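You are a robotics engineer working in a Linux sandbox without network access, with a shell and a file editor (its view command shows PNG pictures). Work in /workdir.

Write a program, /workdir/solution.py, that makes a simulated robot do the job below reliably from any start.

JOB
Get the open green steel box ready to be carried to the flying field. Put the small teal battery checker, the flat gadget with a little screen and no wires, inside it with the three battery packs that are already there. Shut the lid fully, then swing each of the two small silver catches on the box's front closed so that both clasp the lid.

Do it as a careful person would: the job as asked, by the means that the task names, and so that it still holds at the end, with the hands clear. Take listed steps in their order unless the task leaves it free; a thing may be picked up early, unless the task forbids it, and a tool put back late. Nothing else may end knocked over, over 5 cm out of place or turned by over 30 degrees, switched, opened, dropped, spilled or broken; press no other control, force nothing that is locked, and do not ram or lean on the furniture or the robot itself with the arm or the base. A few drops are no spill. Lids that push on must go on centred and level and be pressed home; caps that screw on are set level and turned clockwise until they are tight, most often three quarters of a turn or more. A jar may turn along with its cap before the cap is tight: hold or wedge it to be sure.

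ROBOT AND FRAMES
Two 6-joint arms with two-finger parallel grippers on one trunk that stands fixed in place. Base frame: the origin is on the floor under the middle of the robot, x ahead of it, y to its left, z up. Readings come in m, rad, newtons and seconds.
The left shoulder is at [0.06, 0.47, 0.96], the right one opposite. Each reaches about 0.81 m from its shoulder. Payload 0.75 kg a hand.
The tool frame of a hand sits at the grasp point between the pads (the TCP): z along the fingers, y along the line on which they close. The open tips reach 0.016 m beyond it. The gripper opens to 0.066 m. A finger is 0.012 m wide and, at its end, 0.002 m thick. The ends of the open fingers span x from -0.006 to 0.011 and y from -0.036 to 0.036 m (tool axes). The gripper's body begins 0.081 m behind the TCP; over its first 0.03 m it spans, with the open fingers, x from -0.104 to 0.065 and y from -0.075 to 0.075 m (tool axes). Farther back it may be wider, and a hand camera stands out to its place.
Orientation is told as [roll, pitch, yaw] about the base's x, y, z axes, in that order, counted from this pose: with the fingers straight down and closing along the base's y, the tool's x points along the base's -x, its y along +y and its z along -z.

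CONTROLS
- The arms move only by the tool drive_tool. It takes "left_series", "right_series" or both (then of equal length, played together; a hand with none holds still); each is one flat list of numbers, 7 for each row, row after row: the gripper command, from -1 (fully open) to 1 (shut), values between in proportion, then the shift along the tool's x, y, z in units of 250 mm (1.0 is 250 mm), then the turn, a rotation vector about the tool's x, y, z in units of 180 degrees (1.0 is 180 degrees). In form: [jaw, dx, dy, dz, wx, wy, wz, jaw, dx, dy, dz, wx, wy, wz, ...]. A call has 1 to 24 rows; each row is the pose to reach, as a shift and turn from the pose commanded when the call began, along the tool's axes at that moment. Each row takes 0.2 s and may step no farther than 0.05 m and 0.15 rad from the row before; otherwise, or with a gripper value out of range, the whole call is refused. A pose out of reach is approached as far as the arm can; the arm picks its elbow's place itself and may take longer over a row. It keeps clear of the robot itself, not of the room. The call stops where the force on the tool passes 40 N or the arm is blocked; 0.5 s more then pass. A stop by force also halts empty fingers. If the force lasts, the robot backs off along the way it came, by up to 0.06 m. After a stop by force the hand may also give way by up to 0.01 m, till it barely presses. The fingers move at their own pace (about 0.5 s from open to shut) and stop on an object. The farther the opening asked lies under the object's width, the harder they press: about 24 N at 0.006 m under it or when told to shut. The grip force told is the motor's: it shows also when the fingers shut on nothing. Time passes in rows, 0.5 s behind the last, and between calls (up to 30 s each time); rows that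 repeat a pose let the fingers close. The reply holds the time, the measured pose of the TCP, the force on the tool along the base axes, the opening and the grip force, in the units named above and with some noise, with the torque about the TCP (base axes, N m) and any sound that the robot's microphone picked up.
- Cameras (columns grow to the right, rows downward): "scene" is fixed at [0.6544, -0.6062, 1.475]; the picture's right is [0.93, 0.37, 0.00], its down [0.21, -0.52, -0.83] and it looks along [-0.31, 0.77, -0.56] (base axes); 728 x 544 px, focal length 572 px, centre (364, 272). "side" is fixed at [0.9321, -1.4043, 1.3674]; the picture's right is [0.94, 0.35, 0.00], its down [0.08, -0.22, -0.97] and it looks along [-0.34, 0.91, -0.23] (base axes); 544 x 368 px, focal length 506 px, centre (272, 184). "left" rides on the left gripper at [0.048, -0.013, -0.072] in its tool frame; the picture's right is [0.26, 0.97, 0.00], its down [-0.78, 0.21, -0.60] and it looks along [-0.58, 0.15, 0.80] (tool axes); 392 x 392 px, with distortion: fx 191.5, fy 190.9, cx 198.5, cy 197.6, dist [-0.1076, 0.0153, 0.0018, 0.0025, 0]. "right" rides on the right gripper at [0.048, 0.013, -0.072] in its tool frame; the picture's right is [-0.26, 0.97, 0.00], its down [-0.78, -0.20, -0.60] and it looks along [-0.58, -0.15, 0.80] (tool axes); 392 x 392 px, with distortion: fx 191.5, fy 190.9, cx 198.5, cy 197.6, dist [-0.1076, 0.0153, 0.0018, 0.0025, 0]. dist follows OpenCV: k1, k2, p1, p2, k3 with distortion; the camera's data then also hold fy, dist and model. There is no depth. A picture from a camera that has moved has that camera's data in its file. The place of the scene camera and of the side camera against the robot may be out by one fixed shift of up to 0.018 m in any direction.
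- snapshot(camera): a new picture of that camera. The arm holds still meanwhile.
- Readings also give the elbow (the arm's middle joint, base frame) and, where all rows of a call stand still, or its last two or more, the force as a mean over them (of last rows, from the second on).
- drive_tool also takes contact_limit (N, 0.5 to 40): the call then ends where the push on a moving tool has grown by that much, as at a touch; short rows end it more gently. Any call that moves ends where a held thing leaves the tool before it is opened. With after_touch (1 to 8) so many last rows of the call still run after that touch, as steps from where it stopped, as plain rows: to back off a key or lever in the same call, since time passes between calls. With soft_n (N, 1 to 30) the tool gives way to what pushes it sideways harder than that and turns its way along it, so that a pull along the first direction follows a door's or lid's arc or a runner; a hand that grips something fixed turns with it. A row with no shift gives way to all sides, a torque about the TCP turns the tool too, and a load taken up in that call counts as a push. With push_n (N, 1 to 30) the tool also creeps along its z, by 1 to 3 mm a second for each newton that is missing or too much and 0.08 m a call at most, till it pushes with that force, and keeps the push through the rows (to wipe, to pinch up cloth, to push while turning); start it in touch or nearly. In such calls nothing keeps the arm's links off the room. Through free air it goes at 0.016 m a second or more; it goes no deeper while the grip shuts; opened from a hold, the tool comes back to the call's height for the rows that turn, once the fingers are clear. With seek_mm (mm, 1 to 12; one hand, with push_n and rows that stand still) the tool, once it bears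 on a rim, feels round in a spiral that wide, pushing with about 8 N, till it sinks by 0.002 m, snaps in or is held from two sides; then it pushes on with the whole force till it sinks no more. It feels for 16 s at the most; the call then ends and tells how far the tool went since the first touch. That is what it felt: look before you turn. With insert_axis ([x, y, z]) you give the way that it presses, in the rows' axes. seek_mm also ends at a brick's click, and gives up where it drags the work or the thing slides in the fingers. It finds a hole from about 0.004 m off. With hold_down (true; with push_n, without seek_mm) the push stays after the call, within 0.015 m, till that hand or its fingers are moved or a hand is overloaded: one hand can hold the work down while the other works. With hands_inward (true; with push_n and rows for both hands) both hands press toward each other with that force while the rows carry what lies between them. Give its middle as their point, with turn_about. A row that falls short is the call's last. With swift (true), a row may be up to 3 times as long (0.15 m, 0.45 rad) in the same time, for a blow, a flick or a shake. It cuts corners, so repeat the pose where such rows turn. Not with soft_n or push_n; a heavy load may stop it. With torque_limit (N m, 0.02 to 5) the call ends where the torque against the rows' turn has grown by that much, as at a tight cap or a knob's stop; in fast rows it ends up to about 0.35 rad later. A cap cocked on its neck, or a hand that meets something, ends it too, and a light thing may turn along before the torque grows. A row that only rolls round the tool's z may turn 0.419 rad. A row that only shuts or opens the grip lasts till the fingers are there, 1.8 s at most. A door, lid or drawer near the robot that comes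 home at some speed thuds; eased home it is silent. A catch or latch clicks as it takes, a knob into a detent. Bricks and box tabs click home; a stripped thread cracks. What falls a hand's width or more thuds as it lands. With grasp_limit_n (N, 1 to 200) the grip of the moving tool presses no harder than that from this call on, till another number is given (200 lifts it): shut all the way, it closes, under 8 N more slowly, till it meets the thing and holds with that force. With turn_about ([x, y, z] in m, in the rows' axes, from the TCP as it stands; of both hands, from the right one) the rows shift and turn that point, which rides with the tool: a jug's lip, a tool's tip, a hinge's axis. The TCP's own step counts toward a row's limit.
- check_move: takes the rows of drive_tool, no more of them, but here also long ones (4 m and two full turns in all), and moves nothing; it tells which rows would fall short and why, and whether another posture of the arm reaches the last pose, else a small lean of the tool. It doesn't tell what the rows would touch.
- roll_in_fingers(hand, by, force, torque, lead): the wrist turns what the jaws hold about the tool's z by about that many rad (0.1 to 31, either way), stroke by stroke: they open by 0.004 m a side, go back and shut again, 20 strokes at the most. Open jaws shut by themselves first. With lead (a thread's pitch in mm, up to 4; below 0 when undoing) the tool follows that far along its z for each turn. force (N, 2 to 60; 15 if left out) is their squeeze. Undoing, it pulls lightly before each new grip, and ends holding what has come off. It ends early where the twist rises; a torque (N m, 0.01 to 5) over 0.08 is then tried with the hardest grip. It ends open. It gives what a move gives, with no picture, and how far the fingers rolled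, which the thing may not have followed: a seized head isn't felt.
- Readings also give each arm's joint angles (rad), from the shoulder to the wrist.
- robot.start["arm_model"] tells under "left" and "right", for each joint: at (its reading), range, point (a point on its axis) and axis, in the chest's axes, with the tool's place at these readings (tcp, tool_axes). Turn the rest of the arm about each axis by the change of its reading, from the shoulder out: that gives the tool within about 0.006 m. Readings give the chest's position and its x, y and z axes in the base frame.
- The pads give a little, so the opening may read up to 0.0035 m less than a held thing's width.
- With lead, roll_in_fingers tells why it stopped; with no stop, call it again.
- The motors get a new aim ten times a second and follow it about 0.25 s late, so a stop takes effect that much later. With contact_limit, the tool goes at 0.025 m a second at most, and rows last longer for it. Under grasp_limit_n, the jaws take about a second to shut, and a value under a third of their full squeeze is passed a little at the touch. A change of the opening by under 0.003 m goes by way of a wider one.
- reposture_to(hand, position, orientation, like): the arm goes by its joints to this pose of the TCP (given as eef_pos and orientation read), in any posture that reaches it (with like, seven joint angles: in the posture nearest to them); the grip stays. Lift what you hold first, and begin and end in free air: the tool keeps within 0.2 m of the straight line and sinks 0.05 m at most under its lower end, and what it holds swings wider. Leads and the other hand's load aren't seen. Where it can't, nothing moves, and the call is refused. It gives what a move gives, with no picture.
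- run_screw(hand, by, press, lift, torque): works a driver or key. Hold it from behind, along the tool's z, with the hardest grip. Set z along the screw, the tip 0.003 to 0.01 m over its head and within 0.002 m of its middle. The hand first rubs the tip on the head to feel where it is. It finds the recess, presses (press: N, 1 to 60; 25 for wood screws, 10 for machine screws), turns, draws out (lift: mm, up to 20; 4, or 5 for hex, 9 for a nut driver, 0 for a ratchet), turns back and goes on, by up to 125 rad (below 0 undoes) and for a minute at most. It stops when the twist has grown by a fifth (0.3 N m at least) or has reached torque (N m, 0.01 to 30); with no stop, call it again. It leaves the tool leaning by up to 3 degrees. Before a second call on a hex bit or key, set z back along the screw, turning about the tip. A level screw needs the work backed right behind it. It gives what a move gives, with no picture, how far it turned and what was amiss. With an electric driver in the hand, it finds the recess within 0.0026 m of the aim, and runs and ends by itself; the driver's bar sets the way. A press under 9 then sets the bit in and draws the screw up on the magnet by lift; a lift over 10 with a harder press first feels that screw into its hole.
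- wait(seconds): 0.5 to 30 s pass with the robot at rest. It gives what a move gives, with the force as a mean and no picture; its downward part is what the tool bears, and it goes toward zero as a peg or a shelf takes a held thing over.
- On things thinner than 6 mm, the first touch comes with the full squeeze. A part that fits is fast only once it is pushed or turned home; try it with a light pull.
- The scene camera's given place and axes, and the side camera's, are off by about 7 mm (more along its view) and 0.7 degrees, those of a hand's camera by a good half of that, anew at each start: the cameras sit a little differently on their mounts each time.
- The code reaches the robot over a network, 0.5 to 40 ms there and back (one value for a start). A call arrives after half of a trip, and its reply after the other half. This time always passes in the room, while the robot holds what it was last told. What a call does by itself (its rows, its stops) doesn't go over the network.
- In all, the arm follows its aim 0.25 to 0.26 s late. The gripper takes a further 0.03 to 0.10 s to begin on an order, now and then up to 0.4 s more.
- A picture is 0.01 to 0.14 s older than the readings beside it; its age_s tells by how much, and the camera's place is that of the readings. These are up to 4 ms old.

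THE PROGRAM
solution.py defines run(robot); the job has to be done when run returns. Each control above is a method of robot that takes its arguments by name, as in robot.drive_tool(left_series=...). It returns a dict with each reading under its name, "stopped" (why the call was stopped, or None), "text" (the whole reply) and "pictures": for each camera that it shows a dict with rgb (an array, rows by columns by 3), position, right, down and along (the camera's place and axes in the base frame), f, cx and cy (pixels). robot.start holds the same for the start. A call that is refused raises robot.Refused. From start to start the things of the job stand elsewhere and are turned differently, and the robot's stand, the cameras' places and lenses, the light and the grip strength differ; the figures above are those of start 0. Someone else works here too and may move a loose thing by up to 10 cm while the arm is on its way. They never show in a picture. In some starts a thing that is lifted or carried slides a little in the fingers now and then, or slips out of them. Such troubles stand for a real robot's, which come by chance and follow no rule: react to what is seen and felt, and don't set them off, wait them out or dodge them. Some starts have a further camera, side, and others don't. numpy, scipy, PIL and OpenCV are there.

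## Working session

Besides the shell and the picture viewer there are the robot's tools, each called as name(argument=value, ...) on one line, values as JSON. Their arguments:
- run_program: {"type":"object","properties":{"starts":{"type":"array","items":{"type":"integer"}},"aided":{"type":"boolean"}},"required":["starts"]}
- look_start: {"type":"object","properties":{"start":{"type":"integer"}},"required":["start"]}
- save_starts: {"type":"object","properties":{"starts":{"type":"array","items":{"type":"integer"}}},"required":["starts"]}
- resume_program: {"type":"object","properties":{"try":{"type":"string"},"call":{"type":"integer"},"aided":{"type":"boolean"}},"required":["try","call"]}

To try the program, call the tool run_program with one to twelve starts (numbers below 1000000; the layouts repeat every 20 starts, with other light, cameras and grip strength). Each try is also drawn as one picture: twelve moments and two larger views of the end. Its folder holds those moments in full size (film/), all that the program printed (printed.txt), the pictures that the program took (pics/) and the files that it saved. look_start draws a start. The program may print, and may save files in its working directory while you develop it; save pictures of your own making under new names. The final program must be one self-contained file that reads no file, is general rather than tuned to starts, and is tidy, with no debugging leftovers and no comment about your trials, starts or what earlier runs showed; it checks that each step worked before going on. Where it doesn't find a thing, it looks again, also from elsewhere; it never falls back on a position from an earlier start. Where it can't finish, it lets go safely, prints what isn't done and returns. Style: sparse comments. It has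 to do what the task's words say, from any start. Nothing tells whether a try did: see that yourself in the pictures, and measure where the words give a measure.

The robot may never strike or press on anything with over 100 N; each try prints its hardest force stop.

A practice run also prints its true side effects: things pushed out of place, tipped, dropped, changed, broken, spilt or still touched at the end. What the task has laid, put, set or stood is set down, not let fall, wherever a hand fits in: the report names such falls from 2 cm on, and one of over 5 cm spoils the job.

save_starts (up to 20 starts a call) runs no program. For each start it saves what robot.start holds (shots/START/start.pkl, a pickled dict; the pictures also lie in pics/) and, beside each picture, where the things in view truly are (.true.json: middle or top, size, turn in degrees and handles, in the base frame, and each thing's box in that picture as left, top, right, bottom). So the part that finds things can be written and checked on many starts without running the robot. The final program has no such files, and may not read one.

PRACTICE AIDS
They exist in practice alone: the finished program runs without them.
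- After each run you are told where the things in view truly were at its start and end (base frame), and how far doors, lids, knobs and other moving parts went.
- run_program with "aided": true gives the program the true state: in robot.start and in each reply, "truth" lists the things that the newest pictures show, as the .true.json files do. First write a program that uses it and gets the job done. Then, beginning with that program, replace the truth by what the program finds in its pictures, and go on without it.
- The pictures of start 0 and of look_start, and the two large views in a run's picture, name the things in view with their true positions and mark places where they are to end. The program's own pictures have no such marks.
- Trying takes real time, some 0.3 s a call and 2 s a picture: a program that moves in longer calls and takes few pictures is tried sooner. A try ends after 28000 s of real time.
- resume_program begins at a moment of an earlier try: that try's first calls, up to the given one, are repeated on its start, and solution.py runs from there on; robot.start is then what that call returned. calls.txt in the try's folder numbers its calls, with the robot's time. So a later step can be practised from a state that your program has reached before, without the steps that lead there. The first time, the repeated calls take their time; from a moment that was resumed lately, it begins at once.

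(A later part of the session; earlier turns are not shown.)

```bash
cd /workdir && cat src/e_arm.py src/f_plans.py
```

```text
# ------------------------------------------------------------------ motion

REST = np.array([0, -0.25, 1.55, 0, 1.84, 0])
STRETCHED = 0.9  # elbow angle under which joint friction can read as a push of 40 N
Option = namedtuple("Option", "cost poses how", defaults=[None])
Plan = namedtuple("Plan", "cost path poses how")


def strain(path):
    """A cost for postures that are stretched, folded, near a joint's end or near the wrist's dead point."""
    q = np.array(path)
    room = np.minimum(q - LOW, HIGH - q).min(0)
    return np.maximum(0.3 - room, 0).sum() * 2 + max(0.45 - q[:, 4].min(), 0) * 3


class Arm(Chain):
    """Drives one arm to true poses, making up for its offsets, sag and joint friction."""

    def __init__(self, robot, hand, room):
        super().__init__(robot.start, hand)
        self.robot, self.room, self.belief = robot, room, room.belief
        room.arms.append(self)
        self.reply = robot.start
        self.q = self.measured(self.reading(robot.start), self.joints(robot.start))
        self.slack = np.zeros(6)
        self.opening = FULL_OPEN
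        self.held, self.droop = None, 0.0
        self.lens = inverse(self.reading(robot.start)) @ View(robot.start["pictures"][hand]).pose
        self.finger_views = []

    def measured(self, T, near):
        q = self.solve(T, near)
        return near if q is None or near[2] < 0.3 else near + wrap(q - near)

    def friction(self, q):
        return (np.array([2.6, 2.5, 6.5, 2.1, 4.5, 3.3]) + self.load(q) * [0, 20.4, 2.5, 0, 0, 0]) * 1e-3

    def sag(self, q):
        return self.load(q) * [0, -0.027, -0.0093, 0, 0, 0]

    def tool(self, q=None, x=None):
        q = self.q if q is None else q
        return self.forward(q + self.belief.offsets(self.hand, q, x))

    def eye(self, x=None):
        """The camera's true pose in the tool frame."""
        return self.belief.mount(self.hand, x) @ self.lens

    def camera(self, x=None):
        return self.tool(x=x) @ self.eye(x)

    @property
    def other(self):
        return self.room.arms[1 - self.room.arms.index(self)]

    @property
    def width(self):
        return self.reply[self.hand + "_gripper_width"]

    @property
    def gripping(self):
        return self.opening == 0 and 0.036 < self.width < 0.056

    def hold(self, C):
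        """Note the checker at C as held, its +x end being the free one, and how far it has swung since gripped."""
        before, self.held = self.held, inverse(self.tool()) @ C
        if carry(inverse(self.held), FINGERTIP)[0] > 0:
            self.held = self.held @ ABOUT
        self.droop = 0.0 if before is None else self.droop + twist(inverse(before) @ self.held)[1]

    def body(self, q=None, touching=False):
        """Points on the hand, its load and the links, with their radii."""
        q = self.q if q is None else q
        T = self.tool(q)
        local = [GRIPPER, fingers(self.width)[:, 6 * touching:].reshape(-1, 3)]
        if self.held is not None and not touching:
            local.append(rim(-CHECKER, CHECKER, self.held))
        hand, elbow = carry(T, np.vstack(local)), self.elbow(q)
        links = np.linspace(carry(T, -Z * HAND), elbow, 9)
        return np.vstack([hand, links]), np.r_[np.zeros(len(hand)), np.full(len(links), 0.042)]

    def look(self):
        view = View(self.robot.snapshot(camera=self.hand)["pictures"][self.hand])
        q = self.measured(view.pose @ inverse(self.lens), self.q)
        self.slack, self.q = self.slack + self.q - q, q
        return self.place_view(view)

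    def place_view(self, view):
        """Give a picture its true camera pose; the first ones of the open hand show how the camera sits."""
        if self.width > FULL_OPEN - 0.002 and len(self.finger_views) < 3:
            self.finger_views.append(view)
            M, spot = inverse(self.lens), np.array([0, 0, 0.005])
            seen = carry(M, spot + finger_shift(self.finger_views, M, self.width))
            noise = 0.004 / len(self.finger_views)**1.5
            self.belief.update(lambda x: carry(inverse(self.eye(x)), spot) - seen, np.eye(3) * noise**2)
        view.pose = self.camera()
        view.hidden = finger_mask(view, inverse(self.eye()), self.width)
        return view

    def play(self, poses):
        """Send poses as rows, each call counted from where the last one ended. Returns why it stopped, or None."""
        jaw = float(np.clip(1 - 2 * self.opening / FULL_OPEN, -1, 1))
        for first in range(0, len(poses) - 1, 24):
            rows = []
            for T in poses[first + 1:first + 25]:
                d = twist(inverse(poses[first]) @ T)
                rows += [jaw, *(d[3:] / 0.25).tolist(), *(d[:3] / np.pi).tolist()]
            try:
                self.reply = self.robot.drive_tool(**{self.hand + "_series": rows})
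            except self.robot.Refused as refusal:
                return str(refusal)
            if self.reply["stopped"]:
                return self.reply["stopped"]

    def steer(self, path, rest, touch):
        """Go along a path of joint readings, each aim leading by the joints' slack."""
        before, slacks = self.q, [self.slack]
        for last, q in itertools.pairwise([before, *path]):
            slacks.append(np.clip(slacks[-1] + 10 * (q - last), -self.friction(q), self.friction(q)))
        steps = [(before, slack) for slack in slacks[:2]] + list(zip(path, slacks[1:]))
        aims = [q + slack + self.sag(q) for q, slack in steps]
        poses = [self.forward(aims[0])]
        for aim in aims[1:]:
            poses += line(poses[-1], self.forward(aim), 0.047, 0.14)
        stopped = self.play(poses + [poses[-1]] * rest)
        self.q = self.measured(self.reading(self.reply), self.joints(self.reply))
        self.slack = -self.sag(self.q) / 2 if stopped else wrap(aims[-1] - self.sag(self.q) - self.q)
        if not touch and not stopped:
            play = self.friction(self.q)
            sliding = (np.abs(self.q - before) > 0.006) & (np.abs(slacks[-1]) > 0.99 * self.friction(steps[-1][0]))
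            self.slack = np.where(sliding, slacks[-1], np.clip(self.slack, -play, play))
        if self.held is not None and not self.gripping:
            self.held = None
            raise Dropped(self.tool()[:3, 3])
        return stopped

    def drive(self, path, rest=1, touch=False):
        """Steer along a path, going on where a stretched arm is stopped but gains ground. Returns why it stopped."""
        for _ in range(5):
            before, stopped = self.q, self.steer(path, rest, touch)
            if not (stopped and path and self.q[2] < STRETCHED and abs(self.q[2] - before[2]) > 0.02):
                break
            note('stiff', self, self.q * 57.3)
            path = path[np.abs(np.array(path) - self.q).sum(1).argmin():]
        return stopped

    def joint_path(self, poses, near=None):
        """Joint readings that put the tool truly at these poses without a jump, or None."""
        path = []
        for T in poses:
            q = self.solve(T, near)
            if q is None:
                return None
            q = q - self.belief.offsets(self.hand, q)
            if (q < LOW).any() or (q > HIGH).any() or (path and np.abs(q - near).max() > 0.9):
                return None
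            path.append(q)
            near = q
        return path

    def follow(self, poses, touch=False):
        path = self.joint_path(poses, self.q)
        if path is None:
            raise Trouble(f"the {self.hand} arm cannot reach")
        if self.drive(path, touch=touch) and not touch:
            raise Trouble(f"the {self.hand} arm was stopped")

    def move(self, T, step=0.015, touch=False):
        self.follow(line(self.tool(), T, step), touch)

    def grip(self, opening):
        self.opening = opening
        self.drive([], rest=4, touch=True)

    def swing(self, postures):
        path = []
        for a, b in zip([self.q] + postures, postures):
            reach = np.linalg.norm(self.forward(a)[:3, 3] - self.forward(b)[:3, 3])
            path += list(np.linspace(a, b, int(max(reach / 0.03, np.abs(b - a).max() / 0.1)) + 2)[1:])
        return path

    def travel(self, goal):
        """Go to a posture by a way that is clear."""
        self.belief.loosen_arm(self.hand, 0.002)
        ends = [self.q, goal]
        gaps = [self.room.clearance(self, q) - 0.004 for q in ends]
        places = [self.forward(q)[:3, 3] for q in ends]

        def clear(q, margin):
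            away = np.linalg.norm(self.forward(q)[:3, 3] - places, axis=1)
            return self.room.clearance(self, q) >= min(margin, *(gaps + 8 * margin * away))

        def raised(q, by):
            path = self.joint_path([shifted(self.tool(q), Z * by)], q)
            return path or [q - [0, by / 0.6, 0, 0, 0, 0]]

        ways = [[]] + [way for by in (0.06, 0.15) for way in (
            raised(self.q, by), raised(goal, by), raised(self.q, by) + raised(goal, by))]
        high = [np.r_[q[0], REST[1:3], q[3:]] for q in ends]
        ways += [raised(self.q, by) + high + raised(goal, by) for by in (0.06, 0.15)]
        chance = np.random.default_rng(0)
        ways += [[np.clip(q + chance.normal(0, 0.3, 6), LOW, HIGH) for q in ends] for _ in range(150)]
        for margin, way in itertools.product((0.03, 0.012), ways):
            path = self.swing(way + [goal])
            if all(clear(q, margin) for q in path):
                if self.drive(path):
                    raise Trouble(f"the {self.hand} arm was stopped on its way")
                return
        raise Trouble(f"the {self.hand} arm has no clear way")

    def withdraw(self):
        """Open an empty hand and draw it back from whatever it is close to."""
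        if self.held is not None:
            return
        if self.opening < FULL_OPEN:
            self.grip(FULL_OPEN)
        if self.room.clearance(self, self.q) < 0.03:
            ends = backed(self.tool(), 0.05), shifted(self.tool(), Z * 0.05)
            ways = filter(None, (self.joint_path(line(self.tool(), T), self.q) for T in ends))
            self.drive(max(ways, default=[], key=lambda way: self.room.clearance(self, way[-1])))

    def park(self):
        if np.abs(self.q - REST).max() > 0.1:
            self.travel(REST)

    def best(self, options, margin, touching=False, gap=None):
        """The Plan for the option that this arm does best with this margin round it, or None."""
        plans = []
        for cost, poses, how in options:
            path = self.joint_path(poses)
            if path and min(q[4] for q in path) > 0.12:
                plans.append(Plan(cost + strain(path) + 0.03 * np.abs(path[0] - self.q).sum(), path, poses, how))
        gap = gap or (lambda plan: min(self.room.clearance(self, q, touching) for q in plan.path))
        best = None
        for plan in sorted(plans, key=lambda plan: plan.cost):
            if best and plan.cost >= best.cost:
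                break
            free = gap(plan)
            cost = plan.cost + 60 * max(margin + 0.012 - free, 0)
            if free >= margin and (not best or cost < best.cost):
                best = plan._replace(cost=cost)
        return best

    def face(self, target, way, reach):
        """A picture of a point, clear of the fingers and looking about this way; None if no posture gives one."""
        ray, options = unit((-0.27, 0, 1)), []
        for lean in itertools.product(np.tan(np.radians(np.arange(-45, 46, 15))), repeat=2):
            for yaw, far in itertools.product(np.arange(12) * np.pi / 6, (reach, reach + 0.06)):
                R = axes((*lean, -1), turn(Z * yaw)[:, 0])
                cost = 4 * np.linalg.norm(R @ ray - unit(way))
                if cost < 3:
                    T = pose(target - R @ (ray * far + self.lens[:3, 3]), R)
                    options.append(Option(cost + 10 * (far - reach), [T]))
        plan = self.best(options, 0.025)
        if plan:
            self.travel(plan.path[0])
            return self.look()


# ------------------------------------------------------------------- plans

GRASPS = list(itertools.product(np.radians([0, 10, 20, 30, 35, 40, 45, 50]), (1, -1)))


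def grasp_pose(pitch, flip, skew=0.0, roll=0.0):
    """In the checker's frame: the hand across its -x end, leaning out over that end."""
    R = turn(Z * skew) @ turn(X * roll) @ axes((np.sin(pitch), 0, -np.cos(pitch)), -X * flip)
    tips = (-0.015, 0, 0.005 + 0.003 * np.sin(pitch) + 0.025 * abs(roll) - CHECKER[2])
    return pose(tips - R @ FINGERTIP, R)


def hover(T):
    return shifted(backed(T, 0.03), Z * 0.035)


def resting_pose(held, x, yaw, tilt):
    """In the box's frame: the hand, midway between front and back, with the checker on the free floor."""
    T = pose(R=turn(Y * tilt)) @ inverse(held)
    T = pose(R=turn(Z * (yaw + np.arctan(T[0, 1] / T[1, 1])))) @ T
    lowest = carry(T @ held, corners(0.001 - CHECKER, CHECKER - 0.001))[:, 2].min()
    return shifted(T, (x, -backed(T, 0.09)[1, 3], 0.004 - lowest))


def descent(T, held, droop):
    """Hand poses down to T. A drooping checker lands on its free end and is drawn flat about it."""
    C = T @ held
    edge = carry(C, CHECKER * [1, 0, -1])
    lever = carry(T, FINGERTIP - 0.004 * Z) - edge
    arc = [shifted(T, turn(C[:3, 1] * angle) @ lever - lever) for angle in np.linspace(droop, 0, int(droop / 0.15) + 1)]
    return [shifted(arc[0], Z * height) for height in (0.14, 0.07, 0.03)] + arc


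def flattenings(held, droop):
    """By how much a checker that has swung down may be drawn flat again, each with how it is then held."""
    return [(angle, swung(held, -angle)) for angle in [0, *np.arange(droop, 0.2, -0.25)]]


def plan_place(arm, held, droop=0.0, steepest=0.9, margin=0.005):
    B, options = arm.belief.box(), []
    yaws, tilts = np.radians([0, -8, 8]), np.radians([0, 8, 15, -8, -15])
    for (angle, flat), x, yaw, tilt in itertools.product(flattenings(held, droop), (0.105, 0.1, 0.095), yaws, tilts):
        T = B @ resting_pose(flat, x - 0.012 * np.sin(angle), yaw, tilt)
        cost = 4 * abs(tilt) + abs(yaw) + 50 * (0.105 - x) + 2 * angle
        if angle + tilt < steepest:
            options.append(Option(cost, descent(T, flat, angle), T @ flat))
    return arm.best(options, margin, True)


def plan_put_back(arm, C):
    """A way to lay the held checker where it lay before, or else into the box with less room to spare."""
    options = []
    for (angle, flat), yaw in itertools.product(flattenings(arm.held, arm.droop), np.arange(18) * np.pi / 9):
        laid = C @ pose(Z * 0.002, turn(Z * yaw))
        options.append(Option(abs(np.sin(yaw)) + 2 * angle, descent(laid @ inverse(flat), flat, angle), laid))
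    return arm.best(options, 0.005, True) or plan_place(arm, arm.held, arm.droop, np.pi / 2, -0.004)


def place_costs(arm):
    """For each grasp with which an arm can lay the checker into the box, how well it does so."""
    plans = {grasp: plan_place(arm, inverse(grasp_pose(*grasp))) for grasp in GRASPS}
    return {grasp: plan.cost for grasp, plan in plans.items() if plan}


def taking_costs(giver, costs):
    """Of a taker's grasps those that fit beside the giver's hand, which is given in the checker's frame."""
    hand = np.vstack([GRIPPER, fingers(FULL_OPEN)[:, 2:].reshape(-1, 3)])
    gaps = {grasp: cdist(carry(giver, hand), carry(ABOUT @ grasp_pose(*grasp), hand)).min() for grasp in costs}
    return {grasp: costs[grasp] + 60 * max(0.035 - gap, 0) for grasp, gap in gaps.items() if gap > 0.015}


def onward_costs(arm, costs):
    """For each grasp of an arm, how well the checker gets into the box, if need be through the other hand."""
    onward = dict(costs[arm])
    for grasp in set(GRASPS) - set(onward):
        taking = taking_costs(grasp_pose(*grasp), costs[arm.other])
        if taking:
            onward[grasp] = 4 + min(taking.values())
    return onward


def plan_pick(arm, C, onward):
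    skews, rolls, options = np.radians([0, -10, 10, -20, 20]), np.radians([0, -5, 5]), []
    for grasp, end, skew, roll in itertools.product(onward, (np.eye(4), ABOUT), skews, rolls):
        G = end @ grasp_pose(*grasp, skew, roll)
        cost = onward[grasp] + 0.5 * grasp[0] + 8 * skew**2 + 8 * abs(roll)
        options.append(Option(cost, [hover(C @ G), C @ G], G))
    return arm.best(options, 0.012, True)


def awkwardness(arm, C):
    """A cost for a checker that lies far off and crosswise, or close by the box."""
    away = (C[:3, 3] - arm.shoulder)[:2]
    far, crosswise = np.linalg.norm(away), abs(np.sin(heading(C[:3, 0]) - heading(away)))
    beside = (np.abs(carry(inverse(arm.belief.box()), C[:3, 3])) - BOX)[:2].max()
    return (2 * np.arcsin(crosswise) * np.clip((far - 0.52) / 0.1, 0, 1.3) + 20 * max(far - 0.66, 0)
            + 20 * max(0.09 - beside, 0))


def plan_drag(arm, C, view):
    """A stroke of the shut fingertips on the checker's top that draws it to where it is easier to grip."""
    away, starts, options = unit((C[:3, 3] - arm.shoulder) * [1, 1, 0]), [], []
    near_side = np.clip(-0.04 * away @ C[:3, :3], 0.008 - CHECKER, CHECKER - 0.008) * [1, 1, 0]
    pitches, asides = np.radians([10, 25, 35, 45, 50, 54]), np.radians([0, -30, 30])
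    for pitch, aside, flip, share in itertools.product(pitches, asides, (1, -1), (0, 0.5, 1)):
        R = axes(turn(Z * aside) @ away * np.sin(pitch) - Z * np.cos(pitch), away * flip)
        tip = min(fingers(0)[0, 0] @ R.T, key=lambda corner: corner[2])
        first = pose(carry(C, share * near_side + Z * CHECKER[2]) - tip, R)
        if arm.joint_path([shifted(first, -0.01 * Z)]):
            starts.append((pitch / 2 + share / 2, first))
    for yaw, length in itertools.product(np.arange(18) * np.pi / 9, (0.03, 0.05, 0.07, 0.09)):
        way = turn(Z * yaw) @ away
        gain = awkwardness(arm, C) - awkwardness(arm, shifted(C, way * length))
        ahead = C[:3, 3] + way * (length + 0.035) - Z * CHECKER[2]
        if gain > 0.2 and not any(view.off_bench(ahead + np.cross(Z, way) * aside) for aside in (-0.03, 0, 0.03)):
            for cost, first in starts:
                last = shifted(first, way * length)
                poses = [hover(first), first, last, shifted(last, 0.05 * Z)]
                options.append(Option(cost + 8 * length - 2 * gain, poses, inverse(C) @ np.array([first, last])))
    return arm.best(options, 0.008, True)


def plan_handover(giver):
    """The taker's Plan for meeting the giver in the air; its how is the giver's posture and the taker's grasp."""
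    taker, room, B = giver.other, giver.room, giver.belief.box()
    taking = taking_costs(inverse(giver.held), onward_costs(taker, {arm: place_costs(arm) for arm in room.arms}))
    across, options = heading(taker.shoulder - giver.shoulder), []
    yaws, tilts = np.radians(np.arange(-60, 61, 15)), np.radians([0, -20, 20, 40])
    for x, y, z, yaw, tilt in itertools.product((0.05, 0.13, 0.21, 0.28), (-0.06, 0), (0.12, 0.17, 0.22), yaws, tilts):
        C = pose(carry(B, (x, y, z)), turn(Z * (across + yaw)) @ turn(Y * tilt))
        T = C @ inverse(giver.held)
        path = giver.joint_path([T, backed(T, 0.06)])
        if not path:
            continue
        for grasp in sorted(taking, key=taking.get)[:2]:
            G = ABOUT @ grasp_pose(*grasp)
            cost = taking[grasp] + strain(path) + abs(tilt) + 4 * z - 2 * x
            options.append(Option(cost, [backed(C @ G, 0.06), C @ G], (path[0], G)))

    def gap(plan):
        posture, _ = plan.how
        return min(room.clearance(giver, posture, other=taker.body(REST)) - 0.01,
                   *(room.clearance(taker, q, True, other=giver.body(posture)) for q in plan.path))

    return taker.best(options, 0.012, gap=gap)


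def fork_opening(slopes):
    slope = np.abs(slopes).max()
    return min((0.024 + 0.016 * np.tan(slope)) / np.cos(slope), FULL_OPEN)


def fork_pose(angle, slopes, lean, flip):
    """In the box's frame: the hand astride the lid's tab. Past upright, the lower finger bears the lid."""
    slope = np.interp(angle, (0.1, LID_OPEN), slopes[::-1])
    depth = np.interp(angle, (0.1, 0.25), (0.0115, 0.017))
    opening = fork_opening(slopes)
    play = (opening * np.cos(slope) - depth * abs(np.tan(slope))) / 2
    rise = np.interp(angle, (1.2, LID_OPEN), (play, 0)) - depth * np.tan(slope) / 2
    tips = TAB + (0.008 * np.sin(lean), depth + opening / 2 * abs(np.sin(slope)), rise)
    R = axes((np.tan(lean), np.cos(slope), -np.sin(slope)), X * flip)
    return lid_pose(angle) @ pose(tips - R @ FINGERTIP, R)


def catch_push(side, angle, tilt, lean, flip, out):
    """In the box's frame: the open hand with one fingertip on the thumb fin of a catch at this angle."""
    R = axes((side * np.tan(lean), np.tan(tilt), -1), Y * flip)
    finger = -side * np.sign(R[0, 1]) * Y * FULL_OPEN / 2
    return pose(carry(catch_pose(side, angle), (-side * 0.0015, -out, -0.019)) - R @ (FINGERTIP + finger), R)


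def plan_lid(arm):
    B, room, options = arm.belief.box(), arm.room, []
    angles = np.minimum(np.radians([105, 80, 60, 40, 20, 8, 0]), room.lid)
    firsts, lasts = np.radians([-50, -40, -30, -15, 0, 15]), np.radians([25, 35, 45, 52])
    for lean, first, last, flip in itertools.product(np.radians(np.arange(-50, 51, 10)), firsts, lasts, (1, -1)):
        how = (first, last), lean, flip
        poses = [B @ fork_pose(angle, *how) for angle in angles]
        cost = abs(lean) / 2 + abs(first + 0.1) + 2 * abs(last - 0.7)
        options.append(Option(cost, [backed(poses[0], 0.05), *poses, backed(poses[-1], 0.05)], how))

    def gap(plan):
        return min(room.clearance(arm, q, True, lid) for q, lid in zip(plan.path, [room.lid, *angles, 0]))

    return arm.best(options, 0.006, gap=gap)


def plan_catch(arm, side):
    B, options = arm.belief.box(), []
    tilts, leans = np.radians([20, 25, 30, 35, 40]), np.radians(np.arange(-25, 46, 10))
    for tilt, lean, flip, out in itertools.product(tilts, leans, (1, -1), (0.012, 0.0155)):
        how = tilt, lean, flip, out
        poses = [B @ catch_push(side, angle, *how) for angle in np.radians([85, 40, -10])]
        cost = 2 * abs(tilt - 0.5) + abs(lean - 0.2) + 80 * out
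        options.append(Option(cost, [backed(poses[0], 0.07), *poses], how))
    return arm.best(options, 0.002, True) or arm.best(options, -0.003, True)
```

```bash
cd /workdir && cat src/g_job.py
```

```text
# --------------------------------------------------------------------- job

def spreads(*values):
    """A covariance of turns about x, y, z and shifts along them."""
    return np.diag(values)**2


def apart(A, B):
    """How far two poses lie apart, a turn counted at the checker's end."""
    d = twist(inverse(A) @ B)
    return np.linalg.norm(d[3:]) + CHECKER[0] * np.linalg.norm(d[:3])


def required(result, trouble):
    if not result:
        raise Trouble(trouble)
    return result


class Job:
    def __init__(self, robot):
        self.robot, self.belief = robot, Belief()
        self.room = Room(self.belief)
        self.arms = [Arm(robot, hand, self.room) for hand in HANDS]
        pictures = robot.start["pictures"]
        self.views = [arm.place_view(View(pictures[arm.hand])) for arm in self.arms]
        self.views += [View(picture) for name, picture in pictures.items() if name not in HANDS]
        self.surveyed, self.busy = [], None
        self.checker = self.checker_view = None
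        self.fallen = False

    def fixed_views(self):
        names = [name for name in self.robot.start["pictures"] if name not in HANDS]
        return [View(self.robot.snapshot(camera=name)["pictures"][name]) for name in names]

    def park(self):
        for arm in self.arms:
            arm.park()

    def withdraw(self):
        for arm in self.arms:
            arm.withdraw()

    # The box

    def box_fits(self, view):
        shape, prior = box_shape(self.room.lid), spreads(0.02, 0.02, 0.1, 0.03, 0.03, 0.02)
        return [Fit(view, shape, inverse(view.pose) @ B, prior) for B in spot_box(view, self.room.lid)]

    def spot(self, views):
        """Set the box where these pictures show it, if any does."""
        found = []
        for view in views:
            fit = max(self.box_fits(view), key=lambda fit: fit.count, default=None)
            if fit and fit.share > 0.55 and fit.count > 120:
                found.append((fit.count, view.pose @ fit.M))
        if found:
            best = max(found, key=lambda item: item[0])[1]
            x, y, _ = np.mean([B[:3, 3] for _, B in found if apart(B, best) < 0.07], axis=0)
            self.belief.put_box(flat_pose(x, y, self.belief.box()[2, 3], heading(best[:3, 0])))
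            self.belief.loosen_box(0.02, 0.02)
        return bool(found)

    def find_box(self, views=()):
        """Find the box in the given pictures, else in new ones, with the hands raised and turned step by step."""
        waists = [0, 0.5, 1.0]
        while not self.spot(views):
            waist = required(waists, "the box is nowhere to be seen").pop(0)
            for arm in self.arms:
                arm.travel(REST - np.eye(6)[0] * waist * np.sign(arm.shoulder[1]))
            views = [arm.look() for arm in self.arms] + self.fixed_views()
        return True

    def box_fit(self, view, lid):
        loose = spreads(0.08, 0.08, 0.08, 0.03, 0.03, 0.03)
        return Fit(view, box_shape(lid), inverse(view.pose) @ self.belief.box(), loose, 0.1)

    def see_box(self, arm, view):
        """Tell whether a hand's picture shows the box, and learn from it if it shows enough."""
        if arm.held is not None:
            view.hidden = np.maximum(view.hidden, checker_mask(view, inverse(arm.eye()) @ arm.held, 0.003))
        fit = self.box_fit(view, self.room.lid)
        if fit.share < 0.65:
            fit = max([fit] + self.box_fits(view), key=lambda fit: fit.count)
        note('box', arm, fit)
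        if fit.share < 0.5:
            return False

        def miss(x):
            return twist(inverse(fit.M) @ inverse(arm.camera(x)) @ self.belief.box(x))

        noise = fit.cov + spreads(0.005, 0.005, 0.005, 0.001, 0.001, 0.001)
        surprise = self.belief.surprise(miss, noise)
        note('miss', miss(self.belief.x), surprise)
        if fit.count < 140 or fit.share < 0.6:
            view.box = inverse(view.pose) @ self.belief.box()
            return surprise < 5
        if surprise > 6:
            self.belief.loosen_box(0.1, 0.3)
        self.belief.update(miss, noise)
        view.pose, view.box = arm.camera(), fit.M
        return True

    def look_at_box(self, arm, way, target=(0, -0.06, 0.08), reach=0.26):
        B = self.belief.box()
        view = arm.face(carry(B, target), B[:3, :3] @ way, reach)
        return view if view and self.see_box(arm, view) else None

    def survey(self, arm):
        """Learn an arm's errors from three views of the box."""
        arm.other.park()
        self.busy = arm
        if arm in self.surveyed:
            return
        side = np.sign(-carry(inverse(self.belief.box()), arm.shoulder)[0])
        views = [self.look_at_box(arm, way) for way in ((0.3 * side, 0.5, -1), (0, 1, -1), (0.7 * side, 0.7, -1))]
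        if not any(views):
            self.find_box()
            raise Trouble(f"the {arm.hand} hand does not see the box")
        self.views += [view for view in views if view]
        self.surveyed.append(arm)

    def prepare(self, taker):
        """Make an arm ready to take the checker over."""
        if taker not in self.surveyed:
            self.survey(taker)
        taker.park()

    # The checker

    def hints(self):
        """Places where the pictures not yet searched seem to show the checker, likeliest first."""
        views, self.views, guesses, places = self.views, [], [], []
        for view in views:
            for match, C in spot_checkers(view, self.belief.box()[2, 3]):
                if match > 0.3 and min(np.linalg.norm(C[:3, 3] - arm.shoulder) for arm in self.arms) < 0.95:
                    guesses.append([*C[:3, 3], match**4 * unit(view.pose[:3, 3] - C[:3, 3])[2]**2])
        guesses = np.array(guesses)
        while len(guesses):
            near = cdist(guesses[:, :3], guesses[:, :3]) < 0.07
            group = near[(near @ guesses[:, 3]).argmax()]
            places.append(np.average(guesses[group, :3], axis=0, weights=guesses[group, 3]))
            guesses = guesses[~group]
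        return places

    def likely_places(self):
        """Where to look for the checker: where it was, where pictures hint at it, then all round the box."""
        if self.checker is not None:
            self.views = []
            yield self.checker
        yield from map(pose, self.hints()[:2])
        self.park()
        self.views += self.fixed_views()
        yield from map(pose, self.hints()[:3])
        for x, y in ((0.3, 0), (0.05, 0), (0.45, -0.1), (0.3, 0.15), (0.1, -0.2), (-0.25, -0.1)):
            yield self.belief.box() @ pose((x, y, CHECKER[2]))
            yield from map(pose, self.hints()[:1])

    def lying_checker(self, view, near, within):
        """The checker's pose where a hand's picture shows it lying near a pose, or None."""
        flat = (0,), spreads(0.03, 0.03, 0.3, 0.02, 0.02, 0.004), 0.68
        askew = (0, 0.015, 0.03, 0.045), spreads(0.3, 0.3, 0.3, 0.02, 0.02, 0.01), 0.8
        for rises, prior, least in (flat, askew) if self.fallen else (flat,):
            guesses = [(C, 0) for rise in rises for match, C in spot_checkers(view, near[2, 3] - CHECKER[2] + rise)
                       if match > 0.5 and np.linalg.norm(C[:3, 3] - near[:3, 3]) < within]
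            fits = [Fit(view, checker_shape(), inverse(view.pose) @ C, prior, span, (6, 4, 3, 3, 2.5, 2.5))
                    for C, span in guesses + [(near, 0.06)]]
            [note('lying', view, fit) for fit in fits]
            best = max((fit for fit in fits if fit.share > least), key=lambda fit: fit.count, default=None)
            if best and best.count > 24:
                C = view.pose @ best.M
                C = C if C[:3, 0] @ near[:3, 0] > 0 else C @ ABOUT
                return C if C[2, 2] < 0.98 else flat_pose(*C[:3, 3], heading(C[:3, 0]))

    def over_box(self, point):
        return (np.abs(carry(inverse(self.belief.box()), point))[:2] < BOX[:2]).all()

    def stowed(self):
        """Whether the checker was last seen through the box's opening, well under its rim."""
        eye, place = self.checker_view.pose[:3, 3], self.checker[:3, 3]
        depth = self.belief.box()[2, 3] + BOX[2] - place[2]
        crossing = place + (eye - place) * depth / (eye - place)[2]
        return depth > 0.03 and self.over_box(place) and self.over_box(crossing)

    def find_checker(self):
        for near in self.likely_places():
            place = near[:3, 3]
            arm = min(self.arms, key=lambda arm: np.linalg.norm(place - arm.shoulder) + 0.05 * (arm is not self.busy))
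            self.survey(arm)
            slant = 0.15 if self.over_box(place) else 0.5
            view = arm.face(place, slant * unit((place - arm.shoulder) * [1, 1, 0]) - Z, 0.22)
            if view:
                self.views.append(view)
                found = self.lying_checker(view, near, 0.25)
                if found is not None:
                    self.checker, self.checker_view = found, view
                    return arm
        self.checker = None
        raise Trouble("the checker is nowhere to be seen")

    def held_checker(self, arm, view, holder):
        """The checker's pose in a holder's fingers, as a hand's picture shows it, or None."""
        hand = inverse(view.pose) @ holder.tool()
        view.hidden = np.maximum(view.hidden, finger_mask(view, hand, holder.width))
        own, other = spreads(0.05, 0.2, 0.2, 0.008, 0.003, 0.005), spreads(0.06, 0.15, 0.06, 0.008, 0.008, 0.008)
        prior = own if arm is holder else other
        fit = Fit(view, checker_shape(), hand @ holder.held, prior, 0.08)
        if fit.share < 0.85:
            fits = [Fit(view, checker_shape(), hand @ swung(holder.held, angle - holder.droop), prior, 0.08)
                    for angle in np.arange(0, 1.8, 0.2)]
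            scores = {each: checker_mask(view, each.M)[view.teal > 0.45].sum() * (each.share + 0.05 * (each is fit))
                      for each in [fit] + fits}
            fit = max(scores, key=scores.get)
        note('held', view, fit, hand @ holder.held)
        if fit.share > 0.5 and fit.count > 20:
            return view.pose @ fit.M

    def gauge_grip(self, arm):
        view = arm.look()
        C = self.held_checker(arm, view, arm)
        if C is not None:
            arm.hold(C)
        return view

    def still_there(self, arm):
        """Look at the checker from close by, and tell whether it has stayed where it was."""
        before, seen = self.checker, self.lying_checker(arm.look(), self.checker, 0.05)
        if seen is not None:
            self.checker = seen
        return seen is not None and apart(seen, before) < 0.02

    def drag(self, arm):
        plan = required(plan_drag(arm, self.checker, self.checker_view), "the checker cannot be gripped where it lies")
        note('nudge', plan.cost, plan.how[0][:3], plan.how[1][:3, 3] * 1000)
        arm.opening = FULL_OPEN
        arm.travel(plan.path[0])
        if self.still_there(arm):
            arm.grip(0.004)
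            first, last = (shifted(T, -0.008 * Z) for T in self.checker @ plan.how)
            arm.move(shifted(first, 0.02 * Z))
            arm.follow(line(arm.tool(), first, 0.005) + line(first, last, 0.008), touch=True)
            note('at', arm, last)
            arm.move(shifted(arm.tool(), 0.05 * Z))
            arm.grip(FULL_OPEN)

    def pick(self, arm):
        costs = {each: place_costs(each) for each in self.arms}
        if not plan_pick(arm, self.checker, costs[arm]):
            self.prepare(arm.other)
        plan = plan_pick(arm, self.checker, onward_costs(arm, costs))
        note('pick', plan)
        if not plan:
            return self.drag(arm)
        arm.opening = FULL_OPEN
        arm.travel(plan.path[0])
        for height in (0.012, 0):
            required(self.still_there(arm), "the checker is not where it was")
            arm.move(shifted(self.checker @ plan.how, Z * height))
        note('at', arm, self.checker @ plan.how)
        arm.grip(0)
        note('gripped', arm)
        required(arm.gripping, "the fingers missed the checker")
        arm.hold(self.checker)
        arm.move(shifted(arm.tool(), Z * 0.05))
        self.gauge_grip(arm)

    def hand_over(self, giver):
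        self.prepare(giver.other)
        taker, plan = giver.other, required(plan_handover(giver), "the hands cannot meet")
        (posture, grasp), planned = plan.how, giver.held
        note('handover', plan)
        giver.travel(posture)
        self.gauge_grip(giver)
        required(apart(giver.held, planned) < 0.02, "the checker has shifted in the fingers")
        taker.opening = FULL_OPEN
        taker.travel(plan.path[0])
        for back in (0.025, 0):
            C = self.held_checker(taker, taker.look(), giver)
            if C is None or apart(C, giver.tool() @ giver.held) > 0.03:
                self.gauge_grip(giver)
                raise Trouble("the taking hand does not see the checker where it should be")
            taker.move(backed(C @ grasp, back))
            note('at', taker, backed(C @ grasp, back))
        taker.grip(0)
        note('gripped', taker)
        required(taker.gripping, "the taking hand missed the checker")
        taker.hold(C)
        giver.held = None
        giver.grip(FULL_OPEN)
        giver.move(backed(giver.tool(), 0.06))
        giver.park()
        self.gauge_grip(taker)

    def lay(self, arm, planner, short=0.012):
        """Set the checker down and let go, provided that the hand gets within short of its aim."""
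        def planned():
            return required(planner(), "the checker cannot be laid down")

        def look_down():
            self.look_at_box(arm, (0, 0.25, -1), (0.02, -0.03, 0.08))

        arm.travel(planned().path[0])
        if not self.see_box(arm, self.gauge_grip(arm)):
            look_down()
            arm.travel(planned().path[0])
            self.gauge_grip(arm)
        plan = planned()
        above, _, near, *arc = plan.poses
        pressing = [shifted(T, -0.002 * Z * (len(arc) - k)) for k, T in enumerate(arc)]
        arm.move(above)
        arm.move(near)
        arm.follow(line(arm.tool(), pressing[0], 0.006) + pressing[1:], touch=True)
        note('at', arm, arc[-1], len(arc))
        if np.linalg.norm(arm.tool()[:3, 3] - arc[-1][:3, 3]) > short:
            arm.move(above)
            look_down()
            raise Trouble("something is in the checker's way")
        arm.held = None
        self.checker = flat_pose(*plan.how[:2, 3], self.belief.box()[2, 3] + CHECKER[2], heading(plan.how[:3, 0]))
        arm.grip(FULL_OPEN)
        arm.move(shifted(arc[-1], Z * 0.14))

    def holder(self):
        return next((arm for arm in self.arms if arm.held is not None), None)

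    def put_back(self, short=0.012):
        arm = self.holder()
        if arm:
            self.lay(arm, lambda: plan_put_back(arm, self.checker), short)

    def stow_checker(self):
        """Take the next step with the checker; true once it is seen lying in the box."""
        arm = self.holder()
        if not arm:
            arm = self.find_checker()
            if self.stowed():
                return True
            self.pick(arm)
        elif plan_place(arm, arm.held, arm.droop):
            self.lay(arm, lambda: plan_place(arm, arm.held, arm.droop))
        else:
            self.hand_over(arm)

    # The lid and the catches

    def ready(self, planner, name):
        """The arm that does a planner's move best, with the other one out of its way."""
        self.park()
        plans = {arm: planner(arm) for arm in self.arms}
        able = required([arm for arm in self.arms if plans[arm]], f"no hand reaches {name}")
        arm = min(able, key=lambda arm: plans[arm].cost + (arm not in self.surveyed))
        self.survey(arm)
        return arm

    def see_lid(self, arm, target, reach):
        """The lid's angle in a new picture."""
        B = self.belief.box()
        view = required(arm.face(carry(B, target), B[:3, :3] @ (0, 1, -0.7), reach), "the lid cannot be seen")
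        fits = {angle: self.box_fit(view, angle) for angle in (0, 0.07, 0.15, LID_OPEN)}
        self.room.lid = max(fits, key=lambda angle: fits[angle].count * fits[angle].share * (1.1 if angle == 0 else 1))
        note('lids', [int(f.share * f.count) for f in fits.values()])
        if not self.see_box(arm, view):
            self.room.lid = LID_OPEN
            raise Trouble("the lid cannot be made out")
        return self.room.lid

    def shut_lid(self):
        """Lower the lid by its tab; true if it is then seen to be shut."""
        arm = self.ready(plan_lid, "the lid")
        lid = self.see_lid(arm, (0, 0, 0.13), 0.26)
        if lid == 0:
            return True
        plan, B = required(plan_lid(arm), "no hand reaches the lid"), self.belief.box()
        note('lid', arm, plan.how)
        arm.opening = fork_opening(plan.how[0])
        arm.travel(plan.path[0])
        arm.move(B @ fork_pose(lid, *plan.how))
        angles = np.r_[np.arange(lid, 0.14, -0.07), np.arange(min(lid, 0.14), -0.04, -0.008)]
        arm.follow([B @ fork_pose(angle, *plan.how) for angle in angles], touch=True)
        arm.opening = FULL_OPEN
        arm.move(backed(arm.tool(), 0.05))
        return self.see_lid(arm, (0, -0.08, 0.08), 0.24) == 0

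    def see_catch(self, arm, side):
        """A catch's angle, from the first of several viewpoints that shows it."""
        for way, reach in (((0, 1, -0.7), 0.21), ((0.4 * side, 1, -1), 0.24), ((-0.4 * side, 1, -1), 0.27)):
            view = self.look_at_box(arm, way, CATCH * [0.6 * side, 1, 1], reach)
            angle = view and catch_angle(view, side)
            note('angle', side, angle and np.degrees(angle))
            if angle is not None:
                return angle
        raise Trouble("the catch cannot be made out")

    def close_catch(self, side):
        """Swing a catch home by its thumb fin, each time a little farther; true once it is seen closed."""
        arm = self.ready(lambda arm: plan_catch(arm, side), "the catch")
        for beyond in np.radians([14, 24, 34]):
            if self.see_catch(arm, side) < CLASPED / 3:
                return True
            plan, B = required(plan_catch(arm, side), "no hand reaches the catch"), self.belief.box()
            note('catch', arm, plan.how)
            stroke = [B @ catch_push(side, angle, *plan.how) for angle in (1.5, *np.linspace(1.4, -beyond, 12))]
            off = B @ shifted(catch_push(side, 0.1, *plan.how), -0.012 * Y)
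            arm.opening = FULL_OPEN
            arm.travel(plan.path[0])
            arm.move(stroke[0])
            arm.follow(stroke[1:], touch=True)
            note('at', arm, stroke[-1])
            arm.move(off, 0.006)
            arm.move(backed(off, 0.07))
        return self.see_catch(arm, side) < CLASPED

    def persist(self, step, times):
        """Repeat a step until it reports success, recovering from what goes wrong in it."""
        failures = 0
        for _ in range(times):
            try:
                if failures:
                    self.withdraw()
                if failures and failures % 2 == 0:
                    self.put_back()
                if step():
                    return True
                failures = 0
            except (Trouble, self.robot.Refused, np.linalg.LinAlgError) as trouble:
                print(f"Trouble: {trouble}.")
                note('trouble', trouble)
                failures += 1
                if isinstance(trouble, Dropped):
                    self.checker = pose((*trouble.place[:2], self.belief.box()[2, 3] + CHECKER[2]))
                    self.fallen = True
                if failures == 8:
                    break
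        return False

    def leave(self):
        self.put_back(0.05)
        self.withdraw()
        self.park()
        return True


def run(robot):
    job = Job(robot)
    steps = [("finding the box", lambda: job.find_box(job.views), 1),
             ("putting the checker into the box", job.stow_checker, 24),
             ("shutting the lid", job.shut_lid, 4),
             ("closing the left catch", lambda: job.close_catch(-1), 2),
             ("closing the right catch", lambda: job.close_catch(1), 2)]
    while steps and job.persist(*steps[0][1:]):
        steps.pop(0)
    undone = [name for name, _, _ in steps]
    if not job.persist(job.leave, 3):
        undone.append("taking the hands away")
    print(f"Not done: {'; '.join(undone)}." if undone else "The checker is in the box; lid and catches are shut.")
```

```bash
cd /workdir && cat dev/hook.py dev/sheet.py build.sh final.sh; ls runs/036_start117 runs/037_start117 runs/036_start117/pics | head -120
```

```text
import pickle as _pk
np.set_printoptions(precision=1,suppress=True,linewidth=200,floatmode='fixed')
_S=[None];_N=[]
class _Spy:
    def __init__(s,robot): s.r=robot;s.start=robot.start;s.Refused=robot.Refused;s.log=[];s.last=robot.start
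    def __getattr__(s,n):
        f=getattr(s.r,n)
        def g(**k):
            r=f(**k);s.log.append((n,k,r));s.last={**s.last,**r}
            extra=[l for l in r['text'].split('\n') if not l.startswith(('clock','left_','right_','chest','taken','left joints','right joints'))]
            if extra or r['stopped']: _say(r['stopped'],extra)
            return r
        return g
def _say(*a):
    open('notes.txt','a').write('[%d] '%len(_S[0].log)+' '.join(map(str,a))+'\n')
def _truth(spy,name):
    for r in [l[2] for l in spy.log[::-1]]+[spy.start]:
        for t in r.get('truth',[]):
            if t['name']==name: return t
def note(k,*a):
    n=len(_S[0].log)
    if k=='box': _say('box',a[0].hand,'%.2f'%a[1].share,a[1].count);_N.append((n,k,a[1].M,a[0].room.lid,a[0].q.copy(),a[0].belief.x.copy()))
    elif k=='miss': _say('   miss',a[0]*1000,'surprise %.1f'%a[1])
    elif k in('lying','held'):
        v,f=a[:2];C=v.pose@f.M;t=_truth(_S[0],'battery checker');_N.append((n,k,f.M,v.pose,v.hidden>.5,*a[2:]))
        _say(k,'%.2f'%f.share,f.count,C[:3,3]*1000,'yaw %.0f'%np.degrees(heading(C[:3,0])),*(['change',twist(inverse(a[2])@f.M)*1000] if k=='held' else []),t and (t['centre'],t['yaw'],t['tilt']))
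    elif k=='at': _say('at',a[0].hand,twist(inverse(a[1])@a[0].tool())*1000,a[0].reply[a[0].hand+'_ft_force'])
    elif k=='gripped': _say(k,a[0].hand,a[0].width,a[0].reply[a[0].hand+'_gripper_force'])
    elif k in('pick','handover'): _say(k,a[0] and ('%.1f'%a[0].cost,np.degrees(twist(pose(R=np.diag([-1.,1,-1]))@(a[0].how if k=='pick' else a[0].how[1]))[:3])))
    else: _say(k,*[getattr(x,'hand',x) for x in a])
_run=run
def run(robot):
    if len(robot.start['pictures'])<3:
        robot.start['pictures']={c:robot.snapshot(camera=c)['pictures'][c] for c in ('scene','left','right')}
    spy=_S[0]=_Spy(robot);open('notes.txt','w')
    try: _run(spy)
    finally: _pk.dump((spy.start,spy.log),open('log.pkl','wb'));_pk.dump(_N,open('notes.pkl','wb'))
"""sheet RUN names...: contact sheet of a try's pictures"""
import sys,glob,cv2,numpy as np
d=glob.glob(f'/workdir/runs/{sys.argv[1]}*')[0];ims=[]
for n in sys.argv[2:]:
    f=glob.glob(f'{d}/pics/{int(n):03d}_*.png')[0];im=cv2.resize(cv2.imread(f),(392,392));cv2.putText(im,f.split('/')[-1],(4,16),0,.55,(0,255,255),1);ims.append(im)
while len(ims)%4: ims.append(ims[0]*0)
cv2.imwrite('/workdir/v/s.png',np.vstack([np.hstack(ims[i:i+4]) for i in range(0,len(ims),4)]))
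#!/bin/bash
# build.sh [extra files]: sources, then extras
cat src/*.py "$@" > solution.py; python3 -c "import ast;ast.parse(open('solution.py').read())"
#!/bin/bash
cat src/*.py | grep -v "^ *\[\?note(" > solution.py; python3 -c "import ast;ast.parse(open('solution.py').read())"; grep -c "note" solution.py
runs/036_start117:
calls.txt
film
film.png
pics
printed.txt
solution.py

runs/036_start117/pics:
000_left.json
000_left.png
000_right.json
000_right.png
000_scene.json
000_scene.png
000_side.json
000_side.png
005_right.json
005_right.png
007_right.json
007_right.png
010_right.json
010_right.png
012_right.json
012_right.png
017_left.json
017_left.png
019_left.json
019_left.png
022_left.json
022_left.png
027_right.json
027_right.png
029_right.json
029_right.png
034_right.json
034_right.png
037_right.json
037_right.png
040_left.json
040_left.png
041_right.json
041_right.png
045_right.json
045_right.png
048_left.json
048_left.png
049_right.json
049_right.png
051_right.json
051_right.png
063_right.json
063_right.png
067_right.json
067_right.png
073_right.json
073_right.png
078_right.json
078_right.png
080_right.json
080_right.png
085_right.json
085_right.png
087_right.json
087_right.png
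091_left.json
091_left.png
092_right.json
092_right.png
097_right.json
097_right.png
099_left.json
099_left.png
100_right.json
100_right.png
103_right.json
103_right.png
112_right.json
112_right.png
115_right.json
115_right.png
117_right.json
117_right.png
121_right.json
121_right.png
123_right.json
123_right.png
127_left.json
127_left.png
128_right.json
128_right.png
132_right.json
132_right.png
135_left.json
135_left.png
136_right.json
136_right.png
138_right.json
138_right.png
147_right.json
147_right.png
150_right.json
150_right.png
152_right.json
152_right.png
156_right.json
156_right.png
158_right.json
158_right.png
162_left.json
162_left.png
163_right.json
163_right.png
167_right.json
167_right.png
170_left.json
170_left.png
171_right.json
171_right.png
173_right.json
```

```bash
cd /workdir && python3 -m dev.sheet 036_start117 17 19 37 40 48 91 99 127; cat runs/037_start117/notes.txt | head -70
```

```text
[2] box right 0.79 284
[2]    miss [21.4 -6.3 24.3 -7.1  2.0  2.1] surprise 0.9
[4] box right 0.87 347
[4]    miss [-16.9  -6.5  -6.0   4.6  -4.7  -3.9] surprise 1.4
[6] box right 0.89 406
[6]    miss [-3.7 -3.1 -3.3 -0.7 -0.1  0.3] surprise 0.8
[8] lying 0.97 74 [ 629.1 -183.9  750.3] yaw 34 ([0.626, -0.186, 0.761], 124.0, 0)
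[8] lying 0.19 15 [ 625.7 -191.8  758.2] yaw 3 ([0.626, -0.186, 0.761], 124.0, 0)
[11] box left 0.74 328
[11]    miss [ 23.4 -35.6  -6.5  11.2   1.4   8.4] surprise 1.2
[13] box left 0.73 311
[13]    miss [-6.8 -5.7  1.6  1.7 -1.5 -0.3] surprise 1.1
[15] box left 0.76 358
[15]    miss [ 1.2  0.3  0.9 -1.2  1.1  0.0] surprise 0.8
[16] pick ('5.9', array([-44.1,   3.9, 164.5]))
[19] lying 0.93 96 [ 627.9 -187.0  750.6] yaw 34 ([0.626, -0.186, 0.761], 124.0, 0)
[19] lying 0.93 96 [ 627.9 -187.0  750.6] yaw 34 ([0.626, -0.186, 0.761], 124.0, 0)
[21] lying 0.89 109 [ 628.3 -187.5  753.6] yaw 33 ([0.626, -0.186, 0.761], 124.0, 0)
[21] lying 0.88 107 [ 628.2 -187.4  753.4] yaw 34 ([0.626, -0.186, 0.761], 124.0, 0)
[22] at right [-1.8 -0.8 -0.2  1.8 -0.4 -1.2] [-8.9, -4.6, 5.0]
[23] gripped right 0.0445 33.2
[25] held 0.97 107 [ 629.1 -185.0  806.7] yaw 36 change [-11.9 -17.7  51.2   2.3   1.4   1.4] ([0.626, -0.183, 0.813], 127.0, 0)
[25] handover ('2.0', array([ 61.6,   0.0, 169.1]))
[27] held 0.94 105 [472.9 -33.3 918.7] yaw 90 change [18.0 63.7 -0.3  0.2  0.3  1.5] ([0.47, -0.031, 0.924], -179.0, 2)
[29] held 0.30 20 [474.5 -46.2 904.6] yaw 91 change [ -10.9 1110.8  -17.5  -11.9   -1.9  -14.9] ([0.469, -0.03, 0.924], -179.0, 2)
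[30] held 0.94 104 [472.6 -31.9 919.2] yaw 91 change [ 3.7 -5.9  3.2  0.0  0.0 -0.3] ([0.469, -0.03, 0.924], -179.0, 2)
[30] trouble the taking hand does not see the checker where it should be
[31] handover ('2.0', array([ 54.1,   0.0, 171.7]))
[33] held 0.90 127 [475.4 -33.5 921.8] yaw 105 change [-11.3  61.8  -1.2  -0.1   0.1   1.8] ([0.472, -0.032, 0.925], -164.0, 2)
[35] held 0.36 19 [477.4 -35.1 925.0] yaw 105 change [-12.5 -21.6   5.3  -2.3  -1.5   3.1] ([0.473, -0.032, 0.925], -164.0, 3)
[36] held 0.89 126 [476.3 -33.4 921.6] yaw 105 change [-3.7 -0.4  1.2  0.0  0.0 -0.1] ([0.473, -0.032, 0.925], -164.0, 3)
[36] trouble the taking hand does not see the checker where it should be
[38] held 0.98 108 [ 626.3 -188.8  893.6] yaw 54 change [  -2.8 -114.6    5.8    0.2   -0.2   -3.0] ([0.624, -0.187, 0.9], 144.0, 6)
[38] box right 0.74 104
[38]    miss [ 17.3  17.0 -12.1  -2.3   3.6   3.8] surprise 2.2
[41] at right [ 2.6  7.9 -4.4  1.1 -0.7  1.2] [0.6, -0.2, 6.5]
[47] lying 0.97 57 [ 630.8 -183.9  751.4] yaw 34 ([0.626, -0.184, 0.761], 124.0, 0)
[47] lying 0.98 58 [ 630.7 -184.0  751.6] yaw 34 ([0.626, -0.184, 0.761], 124.0, 0)
[47] pick ('5.8', array([-44.1,   3.9, 164.5]))
[50] lying 0.08 8 [ 635.2 -195.5  751.6] yaw 35 ([0.669, -0.215, 0.761], 125.0, 0)
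[50] trouble the checker is not where it was
```

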